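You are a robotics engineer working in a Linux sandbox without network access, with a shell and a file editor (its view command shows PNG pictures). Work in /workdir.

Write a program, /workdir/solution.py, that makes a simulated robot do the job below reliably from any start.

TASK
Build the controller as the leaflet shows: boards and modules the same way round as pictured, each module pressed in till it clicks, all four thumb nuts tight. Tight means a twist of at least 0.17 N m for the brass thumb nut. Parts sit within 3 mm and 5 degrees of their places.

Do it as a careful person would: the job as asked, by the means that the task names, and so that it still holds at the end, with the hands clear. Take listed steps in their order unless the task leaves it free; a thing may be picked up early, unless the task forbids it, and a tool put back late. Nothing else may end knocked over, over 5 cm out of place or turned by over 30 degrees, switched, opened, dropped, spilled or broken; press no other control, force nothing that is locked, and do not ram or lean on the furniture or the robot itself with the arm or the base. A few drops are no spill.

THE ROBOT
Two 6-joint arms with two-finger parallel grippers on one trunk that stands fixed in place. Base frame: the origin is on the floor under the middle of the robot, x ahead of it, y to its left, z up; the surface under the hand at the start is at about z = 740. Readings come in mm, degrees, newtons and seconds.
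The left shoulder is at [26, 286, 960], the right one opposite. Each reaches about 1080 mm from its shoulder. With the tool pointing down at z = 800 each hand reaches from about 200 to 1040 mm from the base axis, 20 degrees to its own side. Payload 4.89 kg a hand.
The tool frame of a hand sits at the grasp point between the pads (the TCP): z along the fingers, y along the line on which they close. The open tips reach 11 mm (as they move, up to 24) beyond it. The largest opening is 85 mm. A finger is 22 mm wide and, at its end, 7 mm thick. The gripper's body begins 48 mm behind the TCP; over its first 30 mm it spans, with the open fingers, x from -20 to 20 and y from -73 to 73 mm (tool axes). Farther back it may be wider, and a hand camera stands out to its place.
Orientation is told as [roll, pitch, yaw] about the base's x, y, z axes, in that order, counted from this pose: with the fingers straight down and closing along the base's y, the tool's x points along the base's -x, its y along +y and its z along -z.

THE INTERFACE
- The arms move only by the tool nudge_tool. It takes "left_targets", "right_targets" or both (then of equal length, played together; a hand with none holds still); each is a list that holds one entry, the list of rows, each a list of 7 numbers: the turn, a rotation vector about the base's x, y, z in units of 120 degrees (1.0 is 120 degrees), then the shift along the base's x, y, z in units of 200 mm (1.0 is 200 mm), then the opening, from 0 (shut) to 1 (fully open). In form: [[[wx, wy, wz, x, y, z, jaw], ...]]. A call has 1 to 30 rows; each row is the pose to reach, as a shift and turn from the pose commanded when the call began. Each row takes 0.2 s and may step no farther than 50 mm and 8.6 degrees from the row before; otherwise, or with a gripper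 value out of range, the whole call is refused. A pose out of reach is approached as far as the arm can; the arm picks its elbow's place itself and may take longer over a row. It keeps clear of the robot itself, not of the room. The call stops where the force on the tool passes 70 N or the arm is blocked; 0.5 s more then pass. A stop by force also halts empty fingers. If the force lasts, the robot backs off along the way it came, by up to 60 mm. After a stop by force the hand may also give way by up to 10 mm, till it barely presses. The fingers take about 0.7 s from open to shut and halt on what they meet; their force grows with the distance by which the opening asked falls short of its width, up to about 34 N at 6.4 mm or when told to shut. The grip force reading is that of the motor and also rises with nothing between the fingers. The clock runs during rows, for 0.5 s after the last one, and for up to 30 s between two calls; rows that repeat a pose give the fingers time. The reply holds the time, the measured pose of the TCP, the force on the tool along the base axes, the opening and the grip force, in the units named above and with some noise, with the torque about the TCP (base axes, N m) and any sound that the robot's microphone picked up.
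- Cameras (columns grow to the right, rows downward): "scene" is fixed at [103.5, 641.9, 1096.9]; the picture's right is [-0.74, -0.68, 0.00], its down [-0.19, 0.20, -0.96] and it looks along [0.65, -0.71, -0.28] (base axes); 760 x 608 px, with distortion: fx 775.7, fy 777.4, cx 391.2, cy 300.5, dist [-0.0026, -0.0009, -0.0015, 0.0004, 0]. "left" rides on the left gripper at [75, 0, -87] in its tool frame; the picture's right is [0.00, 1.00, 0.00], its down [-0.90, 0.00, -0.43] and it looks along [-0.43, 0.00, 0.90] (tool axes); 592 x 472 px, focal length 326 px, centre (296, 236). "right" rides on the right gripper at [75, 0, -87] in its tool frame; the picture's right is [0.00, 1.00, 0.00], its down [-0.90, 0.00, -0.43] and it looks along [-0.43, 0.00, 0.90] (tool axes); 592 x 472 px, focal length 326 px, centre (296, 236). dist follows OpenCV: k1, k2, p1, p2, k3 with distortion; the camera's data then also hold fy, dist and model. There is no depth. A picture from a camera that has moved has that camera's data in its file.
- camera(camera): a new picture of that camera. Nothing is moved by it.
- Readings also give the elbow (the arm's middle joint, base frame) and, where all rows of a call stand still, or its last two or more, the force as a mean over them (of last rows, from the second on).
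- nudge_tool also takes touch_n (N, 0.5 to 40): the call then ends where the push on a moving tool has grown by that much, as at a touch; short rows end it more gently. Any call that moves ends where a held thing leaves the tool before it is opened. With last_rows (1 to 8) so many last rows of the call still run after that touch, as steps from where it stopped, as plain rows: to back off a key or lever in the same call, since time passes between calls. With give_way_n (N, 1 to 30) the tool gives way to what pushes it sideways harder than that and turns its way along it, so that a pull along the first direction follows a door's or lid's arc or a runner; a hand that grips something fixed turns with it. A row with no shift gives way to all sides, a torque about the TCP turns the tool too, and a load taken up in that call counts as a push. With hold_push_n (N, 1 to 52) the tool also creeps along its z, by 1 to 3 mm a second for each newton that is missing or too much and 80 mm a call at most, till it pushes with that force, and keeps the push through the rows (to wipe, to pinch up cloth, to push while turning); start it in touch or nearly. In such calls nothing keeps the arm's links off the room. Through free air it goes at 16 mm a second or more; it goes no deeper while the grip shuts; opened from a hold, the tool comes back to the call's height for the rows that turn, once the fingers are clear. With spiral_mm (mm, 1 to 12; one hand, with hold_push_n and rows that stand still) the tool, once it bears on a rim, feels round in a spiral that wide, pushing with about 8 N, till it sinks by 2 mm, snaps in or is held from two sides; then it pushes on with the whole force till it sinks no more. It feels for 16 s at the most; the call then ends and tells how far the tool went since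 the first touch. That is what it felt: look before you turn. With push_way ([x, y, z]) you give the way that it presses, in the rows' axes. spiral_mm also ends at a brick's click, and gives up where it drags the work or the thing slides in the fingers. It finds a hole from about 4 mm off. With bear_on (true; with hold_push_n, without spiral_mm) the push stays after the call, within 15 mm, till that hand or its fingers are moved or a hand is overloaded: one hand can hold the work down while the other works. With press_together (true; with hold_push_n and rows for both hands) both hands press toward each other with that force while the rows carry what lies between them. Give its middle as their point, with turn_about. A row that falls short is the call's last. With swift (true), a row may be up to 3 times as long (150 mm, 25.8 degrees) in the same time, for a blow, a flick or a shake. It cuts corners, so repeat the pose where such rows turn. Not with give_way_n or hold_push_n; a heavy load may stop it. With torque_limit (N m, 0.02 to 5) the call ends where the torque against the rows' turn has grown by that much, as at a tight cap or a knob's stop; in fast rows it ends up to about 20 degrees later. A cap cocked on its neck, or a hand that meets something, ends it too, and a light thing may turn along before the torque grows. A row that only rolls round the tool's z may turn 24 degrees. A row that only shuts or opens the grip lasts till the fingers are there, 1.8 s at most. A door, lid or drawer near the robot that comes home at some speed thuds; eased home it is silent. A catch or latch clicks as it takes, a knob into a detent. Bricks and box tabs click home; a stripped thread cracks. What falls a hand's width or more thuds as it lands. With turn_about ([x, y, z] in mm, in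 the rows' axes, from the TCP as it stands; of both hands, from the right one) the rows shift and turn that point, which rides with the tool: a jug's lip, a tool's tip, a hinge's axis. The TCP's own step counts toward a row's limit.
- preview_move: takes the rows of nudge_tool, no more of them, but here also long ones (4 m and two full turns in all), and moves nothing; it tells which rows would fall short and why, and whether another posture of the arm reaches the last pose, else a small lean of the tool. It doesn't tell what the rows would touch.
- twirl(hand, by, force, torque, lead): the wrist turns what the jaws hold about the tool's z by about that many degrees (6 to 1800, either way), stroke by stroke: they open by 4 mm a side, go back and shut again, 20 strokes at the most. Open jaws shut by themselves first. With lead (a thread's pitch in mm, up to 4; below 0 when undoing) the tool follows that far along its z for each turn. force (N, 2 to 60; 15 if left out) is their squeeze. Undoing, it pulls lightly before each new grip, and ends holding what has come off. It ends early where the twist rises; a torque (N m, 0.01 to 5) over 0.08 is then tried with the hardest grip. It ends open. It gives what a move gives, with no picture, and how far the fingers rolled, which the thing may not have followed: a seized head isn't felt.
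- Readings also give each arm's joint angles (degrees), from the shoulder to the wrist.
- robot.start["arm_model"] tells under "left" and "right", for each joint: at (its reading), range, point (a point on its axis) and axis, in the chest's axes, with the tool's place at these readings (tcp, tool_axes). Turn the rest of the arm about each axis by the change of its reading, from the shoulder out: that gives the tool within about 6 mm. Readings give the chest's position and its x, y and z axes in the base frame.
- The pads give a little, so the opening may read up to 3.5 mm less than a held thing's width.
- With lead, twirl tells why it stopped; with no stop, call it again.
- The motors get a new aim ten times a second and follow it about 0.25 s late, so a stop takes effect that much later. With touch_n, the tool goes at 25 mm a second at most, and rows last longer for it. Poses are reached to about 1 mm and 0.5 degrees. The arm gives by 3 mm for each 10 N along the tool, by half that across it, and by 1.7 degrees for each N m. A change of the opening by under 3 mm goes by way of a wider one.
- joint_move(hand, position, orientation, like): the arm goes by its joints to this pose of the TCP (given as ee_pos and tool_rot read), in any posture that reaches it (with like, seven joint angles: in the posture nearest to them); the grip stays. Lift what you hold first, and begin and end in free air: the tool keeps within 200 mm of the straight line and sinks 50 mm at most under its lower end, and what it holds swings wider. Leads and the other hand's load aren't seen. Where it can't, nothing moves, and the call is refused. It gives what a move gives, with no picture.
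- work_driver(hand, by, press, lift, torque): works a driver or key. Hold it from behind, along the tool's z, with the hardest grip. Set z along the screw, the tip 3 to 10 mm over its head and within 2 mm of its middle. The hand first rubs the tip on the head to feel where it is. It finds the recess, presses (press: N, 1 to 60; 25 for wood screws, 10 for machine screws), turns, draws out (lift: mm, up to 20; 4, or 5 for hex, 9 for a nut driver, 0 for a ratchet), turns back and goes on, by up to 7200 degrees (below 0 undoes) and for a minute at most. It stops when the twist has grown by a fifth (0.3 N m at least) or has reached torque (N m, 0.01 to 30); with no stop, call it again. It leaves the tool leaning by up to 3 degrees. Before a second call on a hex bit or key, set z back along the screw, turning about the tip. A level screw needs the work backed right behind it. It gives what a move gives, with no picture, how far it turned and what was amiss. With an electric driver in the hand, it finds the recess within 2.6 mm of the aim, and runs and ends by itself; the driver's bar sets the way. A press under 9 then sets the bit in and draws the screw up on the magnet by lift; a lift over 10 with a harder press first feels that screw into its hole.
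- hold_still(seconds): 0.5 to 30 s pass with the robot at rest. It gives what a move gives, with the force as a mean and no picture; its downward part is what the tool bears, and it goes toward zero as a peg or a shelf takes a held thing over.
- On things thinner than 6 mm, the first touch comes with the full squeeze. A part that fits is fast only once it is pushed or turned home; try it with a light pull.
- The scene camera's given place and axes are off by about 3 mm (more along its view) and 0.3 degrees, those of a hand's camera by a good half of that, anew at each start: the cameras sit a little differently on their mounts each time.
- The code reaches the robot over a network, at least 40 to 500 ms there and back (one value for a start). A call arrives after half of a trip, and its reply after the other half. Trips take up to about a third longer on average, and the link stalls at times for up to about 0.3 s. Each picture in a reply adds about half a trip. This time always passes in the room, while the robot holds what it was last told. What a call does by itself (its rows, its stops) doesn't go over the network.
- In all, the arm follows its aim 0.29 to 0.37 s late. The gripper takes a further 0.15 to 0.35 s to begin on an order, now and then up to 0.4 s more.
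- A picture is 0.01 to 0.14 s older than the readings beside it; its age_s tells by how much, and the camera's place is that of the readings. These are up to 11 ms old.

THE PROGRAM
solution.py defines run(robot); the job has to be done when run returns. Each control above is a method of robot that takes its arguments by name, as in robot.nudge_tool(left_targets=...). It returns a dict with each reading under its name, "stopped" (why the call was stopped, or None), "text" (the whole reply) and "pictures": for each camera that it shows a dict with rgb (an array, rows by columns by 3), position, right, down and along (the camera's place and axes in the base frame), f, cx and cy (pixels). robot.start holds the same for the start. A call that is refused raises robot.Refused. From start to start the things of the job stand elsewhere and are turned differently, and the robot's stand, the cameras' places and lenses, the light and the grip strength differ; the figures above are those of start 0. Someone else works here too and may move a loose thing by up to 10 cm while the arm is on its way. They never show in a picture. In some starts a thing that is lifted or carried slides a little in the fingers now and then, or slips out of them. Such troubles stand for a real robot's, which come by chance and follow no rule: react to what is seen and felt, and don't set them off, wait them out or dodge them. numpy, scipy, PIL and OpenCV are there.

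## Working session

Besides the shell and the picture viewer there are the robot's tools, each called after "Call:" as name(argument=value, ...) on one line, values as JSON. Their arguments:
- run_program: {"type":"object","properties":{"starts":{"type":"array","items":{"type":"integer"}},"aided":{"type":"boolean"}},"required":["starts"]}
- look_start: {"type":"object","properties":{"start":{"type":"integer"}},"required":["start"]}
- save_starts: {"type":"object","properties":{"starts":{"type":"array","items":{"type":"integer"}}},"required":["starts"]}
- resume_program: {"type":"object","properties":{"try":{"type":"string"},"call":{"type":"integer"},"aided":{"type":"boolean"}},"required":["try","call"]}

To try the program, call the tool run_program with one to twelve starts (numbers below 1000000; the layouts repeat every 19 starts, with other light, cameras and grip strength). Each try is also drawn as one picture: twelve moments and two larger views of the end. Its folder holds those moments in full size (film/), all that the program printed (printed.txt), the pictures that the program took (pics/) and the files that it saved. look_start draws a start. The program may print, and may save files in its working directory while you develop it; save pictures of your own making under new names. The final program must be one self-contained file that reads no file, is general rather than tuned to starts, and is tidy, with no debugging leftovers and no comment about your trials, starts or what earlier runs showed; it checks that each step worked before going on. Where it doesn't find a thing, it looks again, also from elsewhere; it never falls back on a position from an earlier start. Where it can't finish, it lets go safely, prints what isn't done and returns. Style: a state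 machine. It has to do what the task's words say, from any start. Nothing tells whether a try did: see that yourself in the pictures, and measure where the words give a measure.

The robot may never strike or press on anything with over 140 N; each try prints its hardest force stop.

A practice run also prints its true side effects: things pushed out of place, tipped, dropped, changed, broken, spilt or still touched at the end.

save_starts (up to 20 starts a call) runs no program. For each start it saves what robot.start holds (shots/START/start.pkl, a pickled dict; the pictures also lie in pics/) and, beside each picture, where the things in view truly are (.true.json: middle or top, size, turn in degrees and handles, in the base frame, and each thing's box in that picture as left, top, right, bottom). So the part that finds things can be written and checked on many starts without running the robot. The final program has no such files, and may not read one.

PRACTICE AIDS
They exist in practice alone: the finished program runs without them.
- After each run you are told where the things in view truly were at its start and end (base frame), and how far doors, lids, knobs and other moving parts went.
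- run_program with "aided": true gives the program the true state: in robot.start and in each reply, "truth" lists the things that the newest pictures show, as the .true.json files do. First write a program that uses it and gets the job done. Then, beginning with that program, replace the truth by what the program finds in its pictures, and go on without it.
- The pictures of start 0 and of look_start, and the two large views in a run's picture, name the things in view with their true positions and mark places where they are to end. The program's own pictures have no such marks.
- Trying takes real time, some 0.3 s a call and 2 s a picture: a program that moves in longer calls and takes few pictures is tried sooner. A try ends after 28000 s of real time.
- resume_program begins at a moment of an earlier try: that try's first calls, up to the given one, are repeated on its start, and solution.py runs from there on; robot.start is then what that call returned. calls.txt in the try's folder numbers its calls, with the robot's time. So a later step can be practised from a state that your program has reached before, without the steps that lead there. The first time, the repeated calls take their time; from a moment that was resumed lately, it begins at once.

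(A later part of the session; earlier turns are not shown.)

```bash
cd /workdir && ls . src dev runs && cat src/10_geometry.py src/20_kit.py
```

```text
.:
dev
pics
runs
shots
solution.py
src
start0
tr.py
v

dev:
ba.py
collect1.py
colours.py
data.py
fitted.pkl
geo.py
label.py
pix.pkl
shapefit.py
tfind.py
vis.py
xlib.py

runs:
002_start0
003_start0
004_start0
005_start0
006_start0
007_start14
007_start17
007_start4
007_start8
008_start1
008_start10
008_start12
008_start13
008_start15
008_start16
008_start18
008_start2
008_start3
008_start5
008_start6
008_start7

src:
10_geometry.py
20_kit.py
30_vision.py
40_arm.py
50_bench.py
60_plan.py
import itertools

import cv2
import numpy as np
from scipy.spatial.transform import Rotation

# ---------------------------------------------------------------------------
# Geometry. Lengths are in mm, angles in degrees, poses are 4 x 4 matrices.
# ---------------------------------------------------------------------------

X, Y, Z = np.eye(3)


def unit(v):
    return v / np.maximum(np.linalg.norm(v, axis=-1, keepdims=True), 1e-9)


def wrap(angle, period=360.0):
    return (angle + period / 2) % period - period / 2


def turn(axis, degrees):
    return Rotation.from_rotvec(np.radians(degrees) * np.asarray(axis, float)).as_matrix()


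def turn_vector(matrix):
    return np.degrees(Rotation.from_matrix(matrix).as_rotvec())


def turn_onto(a, b):
    """The shortest turn that takes direction a to direction b."""
    axis = np.cross(a, b)
    angle = np.degrees(np.arctan2(np.linalg.norm(axis), a @ b))
    return turn(unit(axis) if np.linalg.norm(axis) > 1e-9 else X, angle)


def pose(position=(0, 0, 0), axes=np.eye(3)):
    result = np.eye(4)
    result[:3, :3], result[:3, 3] = axes, position
    return result


def inverse(frame):
    return pose(-frame[:3, :3].T @ frame[:3, 3], frame[:3, :3].T)


def apply(frame, points):
    return np.asarray(points, float) @ frame[:3, :3].T + frame[:3, 3]


def shifted(frame, shift):
    return pose(frame[:3, 3] + shift, frame[:3, :3])


def at_height(frame, z):
    return shifted(frame, Z * (z - frame[2, 3]))


def turned_about(frame, point, rotation):
    return pose(point + rotation @ (frame[:3, 3] - point), rotation @ frame[:3, :3])


def heading(frame):
    return np.degrees(np.arctan2(frame[1, 0], frame[0, 0]))


def tilt(frame):
    return np.degrees(np.arccos(np.clip(frame[2, 2], -1, 1)))


def gap(a, b):
    """The distance and the angle between two poses."""
    return (np.linalg.norm(a[:3, 3] - b[:3, 3]),
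            np.linalg.norm(turn_vector(a[:3, :3] @ b[:3, :3].T)))


class Prism:
    """A convex outline drawn up along z, of one paint."""

    def __init__(self, paint, outline, low, high):
        self.paint, self.outline, self.low, self.high = paint, np.array(outline, float), low, high
        self.corners = np.array([[*xy, z] for z in (low, high) for xy in self.outline])

    def top_points(self, spacing):
        """Points spread over the top of a box."""
        if len(self.outline) != 4:
            return np.zeros((0, 3))
        lines = [np.arange(low, high, spacing) for low, high in zip(self.outline.min(0), self.outline.max(0))]
        return np.stack(np.meshgrid(*lines, self.high), -1).reshape(-1, 3)


def box(paint, width, depth, low, high, x=0.0, y=0.0):
    corners = np.array([[-1, -1], [1, -1], [1, 1], [-1, 1]]) * [width / 2, depth / 2]
    return Prism(paint, corners + [x, y], low, high)


def rod(paint, diameter, low, high, x=0.0, y=0.0, sides=16):
    angles = (np.arange(sides) + 0.5) * 2 * np.pi / sides
    return Prism(paint, np.c_[np.cos(angles), np.sin(angles)] * diameter / 2 + [x, y], low, high)


class Shape:
    """A rigid body made of prisms. It can be hit by rays and tells which edges an eye sees."""

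    def __init__(self, *prisms, spacing=1.5):
        self.prisms = prisms
        self.corners = np.vstack([prism.corners for prism in prisms])
        self.middle = (self.corners.min(0) + self.corners.max(0)) / 2
        self.size = np.ptp(self.corners, axis=0)
        self.radius = np.linalg.norm(self.size) / 2
        self.large = self.radius > 50
        normals, offsets, paints, samples, self.faces_of_prisms = [], [], [], [], []
        for prism in prisms:
            sides, face = len(prism.outline), len(normals)
            foot, top = prism.corners[:sides], prism.corners[sides:]
            walls = unit(np.cross(np.roll(foot, -1, 0) - foot, Z))
            self.faces_of_prisms.append(face + np.arange(sides + 2))
            normals += [*walls, -Z, Z]
            offsets += [*(walls * foot).sum(1), -prism.low, prism.high]
            paints += [PAINTS.index(prism.paint)] * (sides + 2)
            for i in range(sides):
                j = (i + 1) % sides
                edges = [(top[i], top[j], sides + 1, False)]
                if prism.high - prism.low > 0.5:
                    edges += [(foot[i], foot[j], sides, False), (foot[j], top[j], j, sides > 6)]
                for a, b, other, smooth in edges:
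                    count = max(1, int(np.linalg.norm(b - a) / spacing))
                    samples += [(a + (b - a) * (k + 0.5) / count, unit(b - a),
                                 (face + i, face + other), smooth) for k in range(count)]
        self.normals, self.offsets = np.array(normals), np.array(offsets)
        self.paints = np.array(paints + [-1])
        self.points, self.ways, self.faces, self.smooth = map(np.array, zip(*samples))
        cloud = np.vstack([self.points, *[prism.top_points(2 * spacing) for prism in prisms]])
        self.cloud = cloud[np.unique(cloud // 2.5, axis=0, return_index=True)[1]]

    def cast(self, eye, rays):
        """For each ray, the multiple of it at which the body is met, and the face (-1: none)."""
        heights = self.offsets - self.normals @ eye + 1e-9
        nearness = (self.normals / heights[:, None]).astype(np.float32) @ rays.T.astype(np.float32)
        nearest, face = np.zeros(len(rays), np.float32), np.full(len(rays), -1)
        for faces in self.faces_of_prisms:
            front, back = faces[heights[faces] < 0], faces[heights[faces] > 0]
            entry = nearness[front].min(0, initial=1e6)
            met = np.flatnonzero(entry > np.maximum(nearness[back].max(0), nearest))
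            if len(met) and len(front):
                nearest[met], face[met] = entry[met], front[nearness[front[None], met[:, None]].argmin(1)]
        return 1 / nearest.clip(1e-9).astype(float), face

    def edges(self, eye):
        """Indices of the edge points seen from the eye, and the paints on their two sides."""
        facing = (self.normals @ eye > self.offsets)[self.faces]
        index = np.flatnonzero(np.where(self.smooth, facing[:, 0] != facing[:, 1], facing.any(1)))
        rays = self.points[index] - eye
        length = np.linalg.norm(rays, axis=1, keepdims=True)
        aside = unit(np.cross(rays, self.ways[index])) * length * 0.004
        depth, face = (v.reshape(3, -1) for v in self.cast(eye, np.vstack([rays, rays - aside, rays + aside])))
        paints = self.paints[face[1:]].T
        flat = (self.normals[face[1]] * self.normals[face[2]]).sum(1) > 0.9
        seen = ((1 - depth[0]) * length[:, 0] < 0.3) & ~(flat & (paints[:, 0] == paints[:, 1]))
        return index[seen], paints[seen]


# ---------------------------------------------------------------------------
# The kit. Every part is drawn as it sits in the finished controller: x to the
# right, y away from the FRONT label, z up, the origin under its foot.
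# ---------------------------------------------------------------------------

PAINTS = ('red', 'blue', 'green', 'purple', 'yellow', 'orange', 'black', 'metal', 'grey', 'gold', 'silver', 'wood')

STUDS = ((-72, 42), (72, 42), (72, -42), (-72, -42))
LEAFLET_SLOPE = 60.0
STUD_TIP = 71.0
POWER_DECK = 15.0
LOGIC_DECK = 63.0
BOARD = 2.0
SOCKET_FLOOR = 3.8
SOCKET_RIM = 10.5


def circuit_board(paint, *fittings):
    rings = [rod('gold', 13.3, BOARD, BOARD + 0.1, x, y) for x, y in STUDS]
    return Shape(box(paint, 160, 100, 0, BOARD), *rings, *fittings, spacing=3)


def socket(paint, width, depth, x, y):
    return box(paint, width, depth, BOARD, SOCKET_RIM, x, y)


def tray_frame(width, depth, x, y):
    return box('black', width, depth, 4, 9.5, x, y), box('grey', width - 9, depth - 9, 9.5, 9.6, x, y)


SHAPES = {
    'leaflet': Shape(
        box('metal', 422, 305, -0.4, 0, y=152.5), box('blue', 88, 56, 0, 0.1, 126, 45),
        rod('blue', 50, 0, 0.1, -26, 55, sides=8), spacing=8),
    'tray': Shape(
        box('grey', 222, 250, 3.6, 4),
        *[box('grey', 4, 250, 4, 8.5, x=x) for x in (-109, 109)],
        *[box('grey', 222, 4, 4, 8.5, y=y) for y in (-123, 123)],
        *[rod('grey', 4, 4, 19, x, 90, sides=4) for x in (-78, -26, 26, 78)],
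        *tray_frame(26, 18, -78, 30), *tray_frame(24, 32, -26, 30), *tray_frame(32, 24, 26, 30),
        *tray_frame(28, 24, 78, 30), *tray_frame(32, 14, -78, -30), *tray_frame(26, 18, -26, -30),
        *tray_frame(22, 44, 26, -30), *tray_frame(32, 24, 78, -30), spacing=5),
    'base': Shape(
        box('grey', 183, 127, 6.6, 7), box('yellow', 100, 8, 7, 7.1, y=-59.4),
        *[rod('yellow', 9.8, 7, POWER_DECK, x, y, sides=10) for x, y in STUDS],
        *[rod('metal', 4.9, POWER_DECK, STUD_TIP, x, y, sides=8) for x, y in STUDS], spacing=3),
    'power board': circuit_board(
        'green', box('black', 21.6, 33.8, BOARD, 31.5), box('blue', 29.5, 9.6, BOARD, 14.4, y=-44),
        socket('black', 25.8, 17.8, -42, 21), socket('black', 25.8, 17.8, -42, -21),
        socket('metal', 21.9, 17.9, 43, 19), socket('black', 25.7, 7.8, 43, -23),
        *[rod(paint, 8.6, low, high, x, 40, sides=10) for x in (-8, 6)
          for paint, low, high in (('black', BOARD, 15.6), ('metal', 15.6, 15.7))]),
    'logic board': circuit_board(
        'blue', box('metal', 23.3, 21.1, BOARD, 23), box('black', 30.2, 9, BOARD, 14.5, y=-44.7),
        socket('metal', 15.9, 37.8, -39, 0), socket('black', 17.7, 25.9, 39, 0),
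        socket('green', 19.7, 11.9, -19, 38), socket('green', 19.7, 11.9, 19, 38),
        box('metal', 29, 6.5, 5, 12, y=-52.5)),
    'driver': Shape(
        box('black', 21.5, 13.5, 0, 7), box('black', 26, 18, 7, 9), box('red', 32.2, 24.1, 9, 10.6),
        box('metal', 18, 18, 10.6, 25.1, x=3.3), box('blue', 6.4, 6.5, 10.6, 16, x=-11)),
    'fuse': Shape(
        box('metal', 21.5, 3.2, 0, 7.2), box('yellow', 27.6, 8.2, 7.2, 24), box('yellow', 28.9, 8.9, 24, 27.7)),
    'relay': Shape(
        box('black', 17.5, 13.5, 0, 7), box('black', 27.8, 20.9, 7, 9.8), box('blue', 27.7, 20.7, 9.8, 33.6),
        box('orange', 5.3, 8.9, 33.6, 35.6, x=9.8)),
    'spacer': Shape(
        rod('red', 12.7, 0, 46, sides=6), rod('black', 5.9, 46, 46.1, sides=10),
        rod('black', 5.9, -0.1, 0, sides=10)),
    'nut': Shape(
        rod('yellow', 12, 0, 3, sides=8), rod('yellow', 23.5, 3, 12.7, sides=28),
        rod('black', 6.1, 12.7, 12.8, sides=10)),
    'radio': Shape(
        box('black', 13.6, 21.5, 0, 7), box('purple', 17.6, 26, 7, 15), box('purple', 22, 34, 15, 16.6, y=2),
        box('metal', 13.9, 13.9, 16.6, 19.6, y=-6)),
    'processor': Shape(
        box('black', 11.5, 33.6, 0, 7), box('black', 17.8, 42, 7, 15.2), box('black', 19, 46.1, 15.2, 16.8),
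        box('silver', 8.3, 8, 16.8, 20.6, y=-20.4), box('silver', 4.1, 4.1, 16.8, 18.8, y=13),
        *[box('silver', 1.6, 37, 16.8, 16.9, x=x) for x in (-7.8, 7.8)]),
    'plug': Shape(
        box('green', 15.5, 7.6, 0, 7), box('green', 20.9, 12.8, 7, 22.5),
        *[box('orange', 3, 3.8, 22.5, 24.6, x, -3.3) for x in (-7.5, -2.5, 2.5, 7.5)],
        *[rod('black', 3.5, 22.5, 22.6, x, 2.7, sides=8) for x in (-7.5, -2.5, 2.5, 7.5)]),
}
FIXTURES = ('leaflet', 'base', 'tray')
KEY_PAINTS = {'leaflet': 'blue', 'base': 'yellow', 'tray': 'grey', 'power board': 'green', 'logic board': 'blue',
              'radio': 'purple', 'plug': 'green', 'driver': 'red', 'spacer': 'red', 'relay': 'blue',
              'fuse': 'yellow', 'nut': 'yellow', 'processor': 'black'}
# Where the fuse's print has ink, but would have none if it were turned end for end.
FUSE_INK = np.array([[3.6, -0.7], [3.6, 0.7], [1.0, 0.9], [-2.2, -0.55], [-3.5, -2.4], [-1.0, -2.4]])
# The turn about z after which a part is the same again.
REPEATS = {'spacer': 60, 'nut': 15}

# Ways to hold an upright part, the best first: the axis along which the jaws close,
# the width that they meet, and the point between the fingertips.
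GRIPS = {
    'power board': ((X, 21.6, (0, 0, 14)), (Y, 33.8, (0, 0, 17))),
    'logic board': ((X, 23.3, (0, 0, 8)), (Y, 21.1, (0, 0, 9))),
    'driver': ((Y, 18, (2, 0, 14)), (X, 18, (3.3, 0, 18))),
    'fuse': ((Y, 8.9, (0, 0, 14)), (X, 28.9, (0, 0, 14))),
    'relay': ((Y, 20.7, (0, 0, 18)), (X, 27.7, (0, 0, 18))),
    'spacer': ((X, 11, (0, 0, 28)),),
    'nut': ((X, 23.4, (0, 0, 5)), (X, 23.4, (0, 0, 8))),
    'radio': ((X, 22, (0, 0, 10.5)), (Y, 34, (0, 2, 10.5))),
    'processor': ((X, 19, (0, 0, 10.5)), (Y, 47, (0, -0.7, 10.5))),
    'plug': ((Y, 12.8, (0, 0, 11.5)), (X, 20.9, (0, 0, 11.5))),
}

# The leaflet's steps: the part, what it goes on, and where it sits on that.
STEPS = (
    ('power board', 'base', (0, 0, POWER_DECK)),
    *[('driver', 'power board', (-42, y, SOCKET_FLOOR)) for y in (21, -21)],
    ('fuse', 'power board', (43, -23, SOCKET_FLOOR)),
    ('relay', 'power board', (43, 19, SOCKET_FLOOR)),
    *[('spacer', 'base', (*stud, POWER_DECK + BOARD)) for stud in STUDS],
    ('logic board', 'base', (0, 0, LOGIC_DECK)),
    *[('nut', 'base', (*stud, LOGIC_DECK + BOARD)) for stud in STUDS],
    ('radio', 'logic board', (39, 0, SOCKET_FLOOR)),
    ('processor', 'logic board', (-39, 0, SOCKET_FLOOR)),
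    *[('plug', 'logic board', (x, 38, SOCKET_FLOOR)) for x in (-19, 19)],
)
```

```bash
cd /workdir && cat src/30_vision.py
```

```text
# ---------------------------------------------------------------------------
# Seeing. Things are found by their paints and measured by their edges.
# ---------------------------------------------------------------------------

# The hue of each vivid paint, how far it may stray, and its least saturation.
VIVID = {'red': (-4, 19, 0.09), 'blue': (-143, 19, 0.085), 'green': (145, 38, 0.06), 'purple': (-95, 24, 0.05),
         'yellow': (47, 14, 0.135), 'orange': (30, 24, 0.11), 'gold': (50, 22, 0.085)}
WOOD_TINT = np.array([1.1, 1.04, 0.86])
# How much a matching pixel counts: the dull paints are found all over the room.
PAINT_WEIGHTS = np.array([{'black': 0.6, 'metal': 0.35, 'grey': 0.35, 'silver': 2.5, 'orange': 2}.get(paint, 1)
                          for paint in PAINTS])
WIDE_SEARCH = (10, 8, 6, 5, 4, 3, 2, 1.5, 1.5)
NARROW_SEARCH = (5, 4, 3, 2, 1.5, 1.5)
# How far a fit may plausibly move a thing: along x, y, z (mm) and about them (degrees).
LEVEL = (10, 10, 5, 0.05, 0.05, 15)
LOOSE = (10, 10, 6, 8, 8, 15)
# The quality of a match from which on no better one is looked for.
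SURE = 0.55


def ramp(value, low, high):
    return np.clip((value - low) / (high - low), 0, 1)


def paint_likeness(rgb):
    """For each pixel and paint, from 0 to 1. The colours are relative to the light around."""
    red, green, blue = cv2.split(rgb)
    light = (red + green + blue) / 3
    saturation, hue = cv2.cartToPolar(red - (green + blue) / 2, 0.866 * (green - blue), angleInDegrees=True)
    saturation /= 3 * light + 0.25
    like = {paint: ramp(np.abs(wrap(hue - middle)), 1.25 * stray, 0.75 * stray)
            * ramp(saturation, 0.75 * least, 1.25 * least) for paint, (middle, stray, least) in VIVID.items()}
    warmth = saturation * np.cos(np.radians(hue - 45))
    like['black'] = np.maximum(ramp(light, 0.82, 0.55) * ramp(saturation, 0.11, 0.06), ramp(light, 0.48, 0.38))
    like['metal'] = ramp(light, 0.5, 0.75) * ramp(saturation, 0.08, 0.05) * ramp(warmth, 0.05, 0.025)
    like['grey'] = ramp(light, 0.55, 0.75) * ramp(saturation, 0.09, 0.06) * ramp(warmth, 0.005, -0.012)
    around = cv2.medianBlur((light * 100).clip(1, 255).astype(np.uint8), 41) / np.float32(100)
    like['silver'] = ramp(light / around, 1.0, 1.25) * ramp(saturation, 0.06, 0.035)
    like['wood'] = ramp(warmth, 0.015, 0.03) * ramp(saturation, 0.14, 0.11) * ramp(saturation - warmth, 0.02, 0.01)
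    return np.dstack([like[paint] for paint in PAINTS]).astype(np.float16)


class Thing:
    """Something in the room, where it was seen last."""

    def __init__(self, kind, where, shape=None):
        self.kind, self.pose, self.shape = kind, where, shape or SHAPES[kind]
        self.match = None

    @property
    def middle(self):
        return apply(self.pose, self.shape.middle)


class View:
    """A picture from a hand's camera, evened out for colour cast and light."""

    def __init__(self, picture, hand, mount_error):
        self.hand, self.mount_error = hand, mount_error
        axes = np.column_stack([picture['right'], picture['down'], picture['along']])
        self.given = pose(picture['position'], Rotation.from_matrix(axes).as_matrix())
        self.focal, self.centre = picture['f'], np.array([picture['cx'], picture['cy']]) - 0.5
        self.size = np.array(picture['rgb'].shape[1::-1])
        self.free = ~self.silhouette([(hand, prism) for prism in hand.shape.prisms], 3)
        self.rgb = self.evened(cv2.GaussianBlur(np.asarray(picture['rgb'], np.float32), (0, 0), 0.6))
        self.paints = paint_likeness(self.rgb)

    def evened(self, rgb):
        """The hand is taken for neutral black and the warm part of the room for wood."""
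        small, free = rgb[4::8, 4::8], self.free[4::8, 4::8]
        dark, room = np.percentile(small[~free], 30, axis=0), small[free]
        warmth = (room[:, 0] - room[:, 2]) / (room.sum(1) + 30)
        wood = room[(warmth > 0.02) & (warmth < 0.13) & (room[:, 1] > room[:, 2]) & (room.max(1) < 250)]
        gain = np.ones(3)
        if len(wood) > 0.1 * len(room):
            wood = np.median(wood[wood.sum(1) >= np.median(wood.sum(1))], axis=0)
            gain = (wood.mean() * WOOD_TINT - dark.mean()) / (wood - dark).clip(10)
        light = np.where(free, small.mean(2), np.median(room)).astype(np.uint8)
        light = cv2.GaussianBlur(cv2.medianBlur(light, 19).astype(np.float32), (0, 0), 3).clip(20)
        return (((rgb - dark) * gain + dark.mean()) / cv2.resize(light, self.size)[..., None]).astype(np.float32)

    @property
    def camera(self):
        return self.given @ self.mount_error

    def project(self, points):
        local = apply(inverse(self.camera), points)
        return self.focal * local[..., :2] / local[..., 2:].clip(5) + self.centre

    def rays(self, pixels):
        return np.c_[(np.atleast_2d(pixels) - self.centre) / self.focal,
                     np.ones(len(np.atleast_2d(pixels)))] @ self.camera[:3, :3].T

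    def on_level(self, pixels, z):
        eye, rays = self.camera[:3, 3], self.rays(pixels)
        return eye + rays * (z - eye[2]) / rays[:, 2:].clip(None, -0.05)

    def silhouette(self, prisms, margin):
        """The pixels that (thing, prism) pairs cover."""
        mask = np.zeros(self.size[::-1], np.uint8)
        for thing, prism in prisms:
            outline = self.project(apply(thing.pose, prism.corners)).round().astype(np.int32)
            cv2.fillConvexPoly(mask, cv2.convexHull(outline), 1)
        return cv2.dilate(mask, np.ones((2 * margin + 1,) * 2)) > 0

    def shows(self, points, others=()):
        """Which points are in the picture, and behind neither the hand nor the other things."""
        pixels, eye = self.project(points), self.camera[:3, 3]
        shown = ((pixels > 4) & (pixels < self.size - 5)).all(1)
        rays = points - eye
        ways = unit(rays)
        for other in (self.hand, *others):
            middle = other.middle - eye
            behind = shown & (middle @ middle - (ways @ middle) ** 2 < other.shape.radius ** 2)
            if behind.any():
                depth, _ = other.shape.cast(apply(inverse(other.pose), eye), rays[behind] @ other.pose[:3, :3])
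                shown[behind] = depth > 0.985
        return shown

    def render(self, thing, stride):
        """The pixels on a grid that the thing covers, with their paints and their places in the room."""
        outline = self.project(apply(thing.pose, thing.shape.corners)).clip(-100, self.size + 100) // stride
        axes = [np.arange(low, high + 2, dtype=int) * stride for low, high in zip(outline.min(0), outline.max(0))]
        pixels = np.stack(np.meshgrid(*axes), -1).reshape(-1, 2)
        eye, rays = self.camera[:3, 3], self.rays(pixels)
        depth, face = thing.shape.cast(apply(inverse(thing.pose), eye), rays @ thing.pose[:3, :3])
        met = face >= 0
        return pixels[met], thing.shape.paints[face[met]], eye + rays[met] * depth[met, None]

    def scale(self, point):
        """Pixels for each mm at that point."""
        return self.focal / max(apply(inverse(self.camera), point)[2], 60)

    def edges(self, thing, reach, others):
        """The thing's edge points, their normals in the picture, how far off the seen edge is, and how clear."""
        index, paints = thing.shape.edges(apply(inverse(thing.pose), self.camera[:3, 3]))
        points = apply(thing.pose, thing.shape.points[index])
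        shown = self.shows(points, others)
        points, paints = points[shown], paints[shown]
        if not len(points):
            return points, np.zeros((0, 2)), np.zeros(0), np.zeros(0)
        pixels = self.project(points)
        ways = unit(self.project(points + 0.1 * thing.shape.ways[index[shown]] @ thing.pose[:3, :3].T) - pixels)
        normals = ways[:, ::-1] * [-1, 1]
        steps = np.arange(-reach - 2, reach + 2.1, 0.5)
        line = (pixels[:, None] + steps[:, None] * normals[:, None]).clip(0, self.size - 1)
        colours = cv2.remap(self.rgb, line.astype(np.float32), None, cv2.INTER_CUBIC)
        slope = np.linalg.norm(colours[:, 2:] - colours[:, :-2], axis=2)
        before, slope, after, steps = slope[:, 2:-4], slope[:, 3:-3], slope[:, 4:-2], steps[4:-4]
        columns, rows = line.round().astype(int).transpose(2, 0, 1)
        change = np.zeros_like(slope)
        for paint, sign in ((paints[:, :1], 1), (paints[:, 1:], -1)):
            like = self.paints[rows, columns, paint] * (paint >= 0)
            change += sign * (like[:, :-8] - like[:, 8:]) / (paints >= 0).sum(1, keepdims=True).clip(1)
        clear = (slope >= before) * (slope > after) * ramp(slope, 0.02, 0.14) * (0.3 + 0.7 * change).clip(0.02)
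        best = np.arange(len(points)), (clear * slope ** 0.3 * np.exp(-(steps / reach) ** 2)).argmax(1)
        bend = (before - 2 * slope + after)[best].clip(None, -1e-6)
        return points, normals, steps[best[1]] + ((before - after)[best] / bend).clip(-1, 1) / 4, clear[best]


def fit(thing, views, slack, others=(), search=NARROW_SEARCH, slack_axes=np.eye(3), calibrate=False):
    """Move the thing till its edges lie on those in the views. To calibrate, move their camera too."""
    start, frame = Thing(thing.kind, thing.pose), np.kron(np.eye(4), slack_axes)
    frame[6:, 6:] = np.eye(6)
    stiffness = frame @ np.diag(1 / np.r_[slack, 1.5, 1.5, 2.5, 0.15, 0.15, 0.15] ** 2) @ frame.T
    for reach in search:
        middle, matrix, error = thing.middle, stiffness.copy(), views[0].mount_error
        pull = -stiffness @ np.r_[middle - start.middle, turn_vector(thing.pose[:3, :3] @ start.pose[:3, :3].T),
                                  error[:3, 3] * calibrate, turn_vector(error[:3, :3]) * calibrate]
        for view in views:
            points, normals, offsets, clear = view.edges(thing, reach, others)
            local = apply(inverse(view.camera), points)
            across = view.focal / local[:, 2:] * np.c_[normals, -(normals * local[:, :2]).sum(1) / local[:, 2]]
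            outward = across @ view.camera[:3, :3].T
            rates = np.c_[outward, np.radians(np.cross(points - middle, outward)),
                          np.c_[across, np.radians(np.cross(local, across))] * -float(calibrate)]
            weights = clear / (1 + (offsets / (0.35 * reach)) ** 2)
            matrix += rates.T @ (rates * weights[:, None])
            pull += rates.T @ (weights * offsets)
        step = np.linalg.solve(matrix, pull)
        thing.pose = shifted(turned_about(thing.pose, middle, turn(step[3:6], 1)), step[:3])
        error[:] = error @ pose(step[6:9], turn(step[9:], 1))


class Match:
    """How well views bear out a thing's pose: by its paints and by its edges, each from 0 to 1."""

    def __init__(self, thing, views, others=()):
        areas, agreed = np.zeros((2, len(PAINTS)))
        found, self.looks = [0.0], 0.0
        for view in views:
            scale = view.scale(thing.middle)
            stride = int(scale * thing.shape.size.max() / 70) + 1
            pixels, paints, points = view.render(thing, stride)
            shown = view.shows(points, others)
            if shown.sum() < 20:
                continue
            like = view.paints[pixels[shown, 1], pixels[shown, 0], paints[shown]]
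            areas += np.bincount(paints[shown], None, len(PAINTS)) * (stride / scale) ** 2
            agreed += np.bincount(paints[shown], like, len(PAINTS)) * (stride / scale) ** 2
            _, _, offsets, clear = view.edges(thing, 2, others)
            found += list(ramp(clear, 0.05, 0.25) * ramp(np.abs(offsets), 1.8, 0.6))
            self.looks += shown.mean()
        shares = np.sqrt(areas) * PAINT_WEIGHTS
        self.paints = np.exp(shares @ np.log((agreed / areas.clip(1e-6)).clip(0.15)) / max(shares.sum(), 1e-6))
        self.edges = np.mean(found)
        self.quality = self.paints * self.edges * min(1.0, 0.7 + 0.2 * self.looks)
        self.score = self.edges * PAINT_WEIGHTS @ (agreed - 0.4 * areas) / max(self.looks, 0.5)
        key = PAINTS.index(KEY_PAINTS[thing.kind])
        self.good = self.quality > 0.27 and self.looks > 0.3 and agreed[key] >= 0.45 * areas[key]


def patches(view, paint, known, large):
    """The patches of a paint that no known thing accounts for: (cut off, -area, their pixels, view)."""
    mask = ((view.paints[..., PAINTS.index(paint)] > 0.5) & view.free & ~accounted(view, paint, known)).astype(np.uint8)
    if paint in ('black', 'grey'):
        mask = cv2.morphologyEx(mask, cv2.MORPH_OPEN, np.ones((5, 5)))
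    count, labels, stats, _ = cv2.connectedComponentsWithStats(cv2.dilate(mask, np.ones((5, 5))))
    inner = cv2.erode(view.free.astype(np.uint8), np.ones((5, 5)), borderValue=0)
    result = []
    for label in range(1, count):
        left, top, width, height, _ = stats[label]
        window = np.s_[top:top + height, left:left + width]
        pixels = np.argwhere((labels[window] == label) & (mask[window] > 0))[:, ::-1] + [left, top]
        if len(pixels) > (120 if large else 35):
            result.append((not inner[pixels[:, 1], pixels[:, 0]].all(), -len(pixels), pixels, view))
    return result


def accounted(view, paint, known):
    """The pixels where the known things explain that paint. Parts may lie on the large ones."""
    alike = (paint, 'gold') if paint == 'yellow' else (paint,)
    return view.silhouette([(thing, prism) for thing in known for index, prism in enumerate(thing.shape.prisms)
                            if not thing.shape.large or thing.kind == 'leaflet' or prism.paint in alike
                            or index and paint not in VIVID], 4)


def floor_at(view, pixel, known, table):
    """The height of what a part seen at that pixel would lie on."""
    floors = [table + 2]
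    for thing in known:
        if thing.shape.large and thing.kind != 'leaflet':
            plate = thing.shape.prisms[0]
            level = thing.pose[2, 3] + plate.high
            if (np.abs(apply(inverse(thing.pose), view.on_level(pixel, level + 10)[0])[:2]) < plate.outline.max(0)).all():
                floors.append(level)
    return max(floors)


def resting_ways(kind, toppled):
    """The orientations in which a kind may lie about."""
    if kind == 'leaflet':
        return [turn(Z, yaw) @ turn(X, LEAFLET_SLOPE) for yaw in range(-150, -29, 5)]
    leans = [np.eye(3)]
    if toppled:
        leans = [turn(X, 90), turn(X, 180), turn(X, -90), turn(Y, 90), turn(Y, -90)]
        leans = {'spacer': leans[:1], 'nut': leans[:2] + [turn(X, 25)]}.get(kind, leans)
    step = 10 if SHAPES[kind].large else 20
    return [turn(Z, yaw) @ lean for lean in leans
            for yaw in range(0, REPEATS.get(kind, 360) if abs(lean[2, 2]) > 0.99 else 360, step)]


def guesses(kind, toppled, view, patch, floor):
    """Placings of a kind on that floor that would show the patch, as (score, thing)."""
    shape, centre, result = SHAPES[kind], patch.mean(0), []
    anchor = next(prism for prism in shape.prisms if prism.paint == KEY_PAINTS[kind]).corners.mean(0)
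    span = view.scale(view.on_level(centre, floor)[0]) * shape.size.max()
    stride = int(span / 50) + 1
    play = int(0.3 * span / stride)
    border = play + 100 // stride + 3
    weights = PAINT_WEIGHTS * np.where((np.array(PAINTS) == KEY_PAINTS[kind]) & (kind in ('base', 'leaflet')), 4, 1)
    evidence = {paint: np.pad((view.paints[::stride, ::stride, paint] - 0.4) * view.free[::stride, ::stride]
                              * weights[paint], border).astype(np.float32) for paint in set(shape.paints[:-1])}
    for axes in resting_ways(kind, toppled):
        level = floor + ((anchor - shape.corners) @ axes[2]).max()
        thing = Thing(kind, pose(view.on_level(centre, level)[0] - axes @ anchor, axes))
        pixels, paints, _ = view.render(thing, stride)
        if len(pixels) < 10:
            continue
        cells = pixels // stride + border
        low, high = cells.min(0), cells.max(0) + 1
        stencil = np.full((high - low)[::-1], -1)
        stencil[cells[:, 1] - low[1], cells[:, 0] - low[0]] = paints
        window = np.s_[low[1] - play:high[1] + play, low[0] - play:high[0] + play]
        _, score, _, place = cv2.minMaxLoc(sum(
            cv2.matchTemplate(evidence[paint][window], np.float32(stencil == paint), cv2.TM_CCORR)
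            for paint in np.unique(paints)))
        thing.pose[:3, 3] = view.on_level(centre + (np.array(place) - play) * stride, level)[0] - axes @ anchor
        if score > (0 if shape.large else 0.1 * weights[paints].sum()):
            result.append((score * stride ** 2, thing))
    return result


def likeliest(scored):
    """The few best guesses that differ from each other."""
    scored, chosen = sorted(scored, key=lambda entry: -entry[0]), []
    for score, thing in scored:
        rivals = [other for other in chosen if other.kind == thing.kind]
        if (score > 0.6 * scored[0][0] and len(rivals) < 3
                and all(gap(thing.pose, other.pose)[1] > 45 for other in rivals)):
            chosen.append(thing)
    return chosen


def identify(kinds, view, patch, views, known, floor):
    """The thing that shows that patch, if it is of one of the kinds."""
    best, large = None, SHAPES[kinds[0]].large
    for toppled in (False, True):
        for thing in likeliest([guess for kind in kinds for guess in guesses(kind, toppled, view, patch, floor)]):
            slack = LEVEL if thing.kind in FIXTURES else LOOSE
            probes = apply(thing.pose, thing.shape.points[::5])
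            near = [other for other in views if other is not view and other.shows(probes).mean() > 0.25]
            near = [view] + sorted(near, key=lambda other: -other.scale(thing.middle))[:2]
            fit(thing, [view], slack, search=(16, 12, 10, 8) if large else ())
            fit(thing, near, slack, search=WIDE_SEARCH if large else NARROW_SEARCH)
            thing.match = Match(thing, near, known)
            if thing.match.good and (best is None or thing.match.score > best.match.score * (1 + 0.2 * toppled)):
                best = thing
        if large or best and best.match.quality > SURE:
            break
    return best


def find(wanted, views, known, table):
    """What the views show besides the known things. Wanted: how many of each kind, all of one key paint."""
    kinds, found, tried = list(wanted), [], []
    paint, large = KEY_PAINTS[kinds[0]], SHAPES[kinds[0]].large
    seen = [entry for view in views for entry in patches(view, paint, known, large)]
    for _, area, patch, view in sorted(seen, key=lambda entry: entry[:2]):
        sure = [thing for thing in found if thing.match.quality > SURE]
        if all(sum(thing.kind == kind for thing in sure) >= wanted[kind] for kind in kinds):
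            break
        patch = patch[~accounted(view, paint, sure)[patch[:, 1], patch[:, 0]]]
        if len(patch) < max(35, -0.25 * area):
            continue
        floor = table + 2 if large else floor_at(view, patch.mean(0), known, table)
        tried.append(view.on_level(patch.mean(0), floor + 15)[0])
        if (np.linalg.norm(tried - tried[-1], axis=1) < 20).sum() <= 2:
            found += filter(None, [identify(kinds, view, patch, views, known + sure, floor)])
    kept = []
    for thing in sorted(found, key=lambda thing: -thing.match.quality):
        spare = sum(other.kind == thing.kind for other in kept) >= wanted[thing.kind]
        if (all(np.linalg.norm(other.middle - thing.middle) > 14 for other in kept)
                and not (spare and (large or thing.match.quality < SURE))):
            kept.append(thing)
    return kept


def steady(thing, views, others):
    """Measure a loose part finely: stand it straight if it nearly is, and read a fuse's print."""
    if tilt(thing.pose) < (1.5 if thing.shape.large else 6):
        thing.pose = turned_about(thing.pose, thing.middle, turn_onto(thing.pose[:3, 2], Z))
    fit(thing, views, LEVEL if tilt(thing.pose) < 1 else LOOSE, others, search=(3, 2, 1.5, 1.5))
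    if thing.kind == 'fuse':
        spots = apply(thing.pose, np.c_[np.r_[FUSE_INK, -FUSE_INK], np.full(2 * len(FUSE_INK), thing.shape.size[2])])
        inked, blank = sum(cv2.remap(view.rgb, np.float32([view.project(spots)]), None, cv2.INTER_CUBIC)
                           .reshape(2, -1).sum(1) * view.shows(spots, others).all() for view in views)
        if inked > blank:
            thing.pose = thing.pose @ pose(axes=turn(Z, 180))
```

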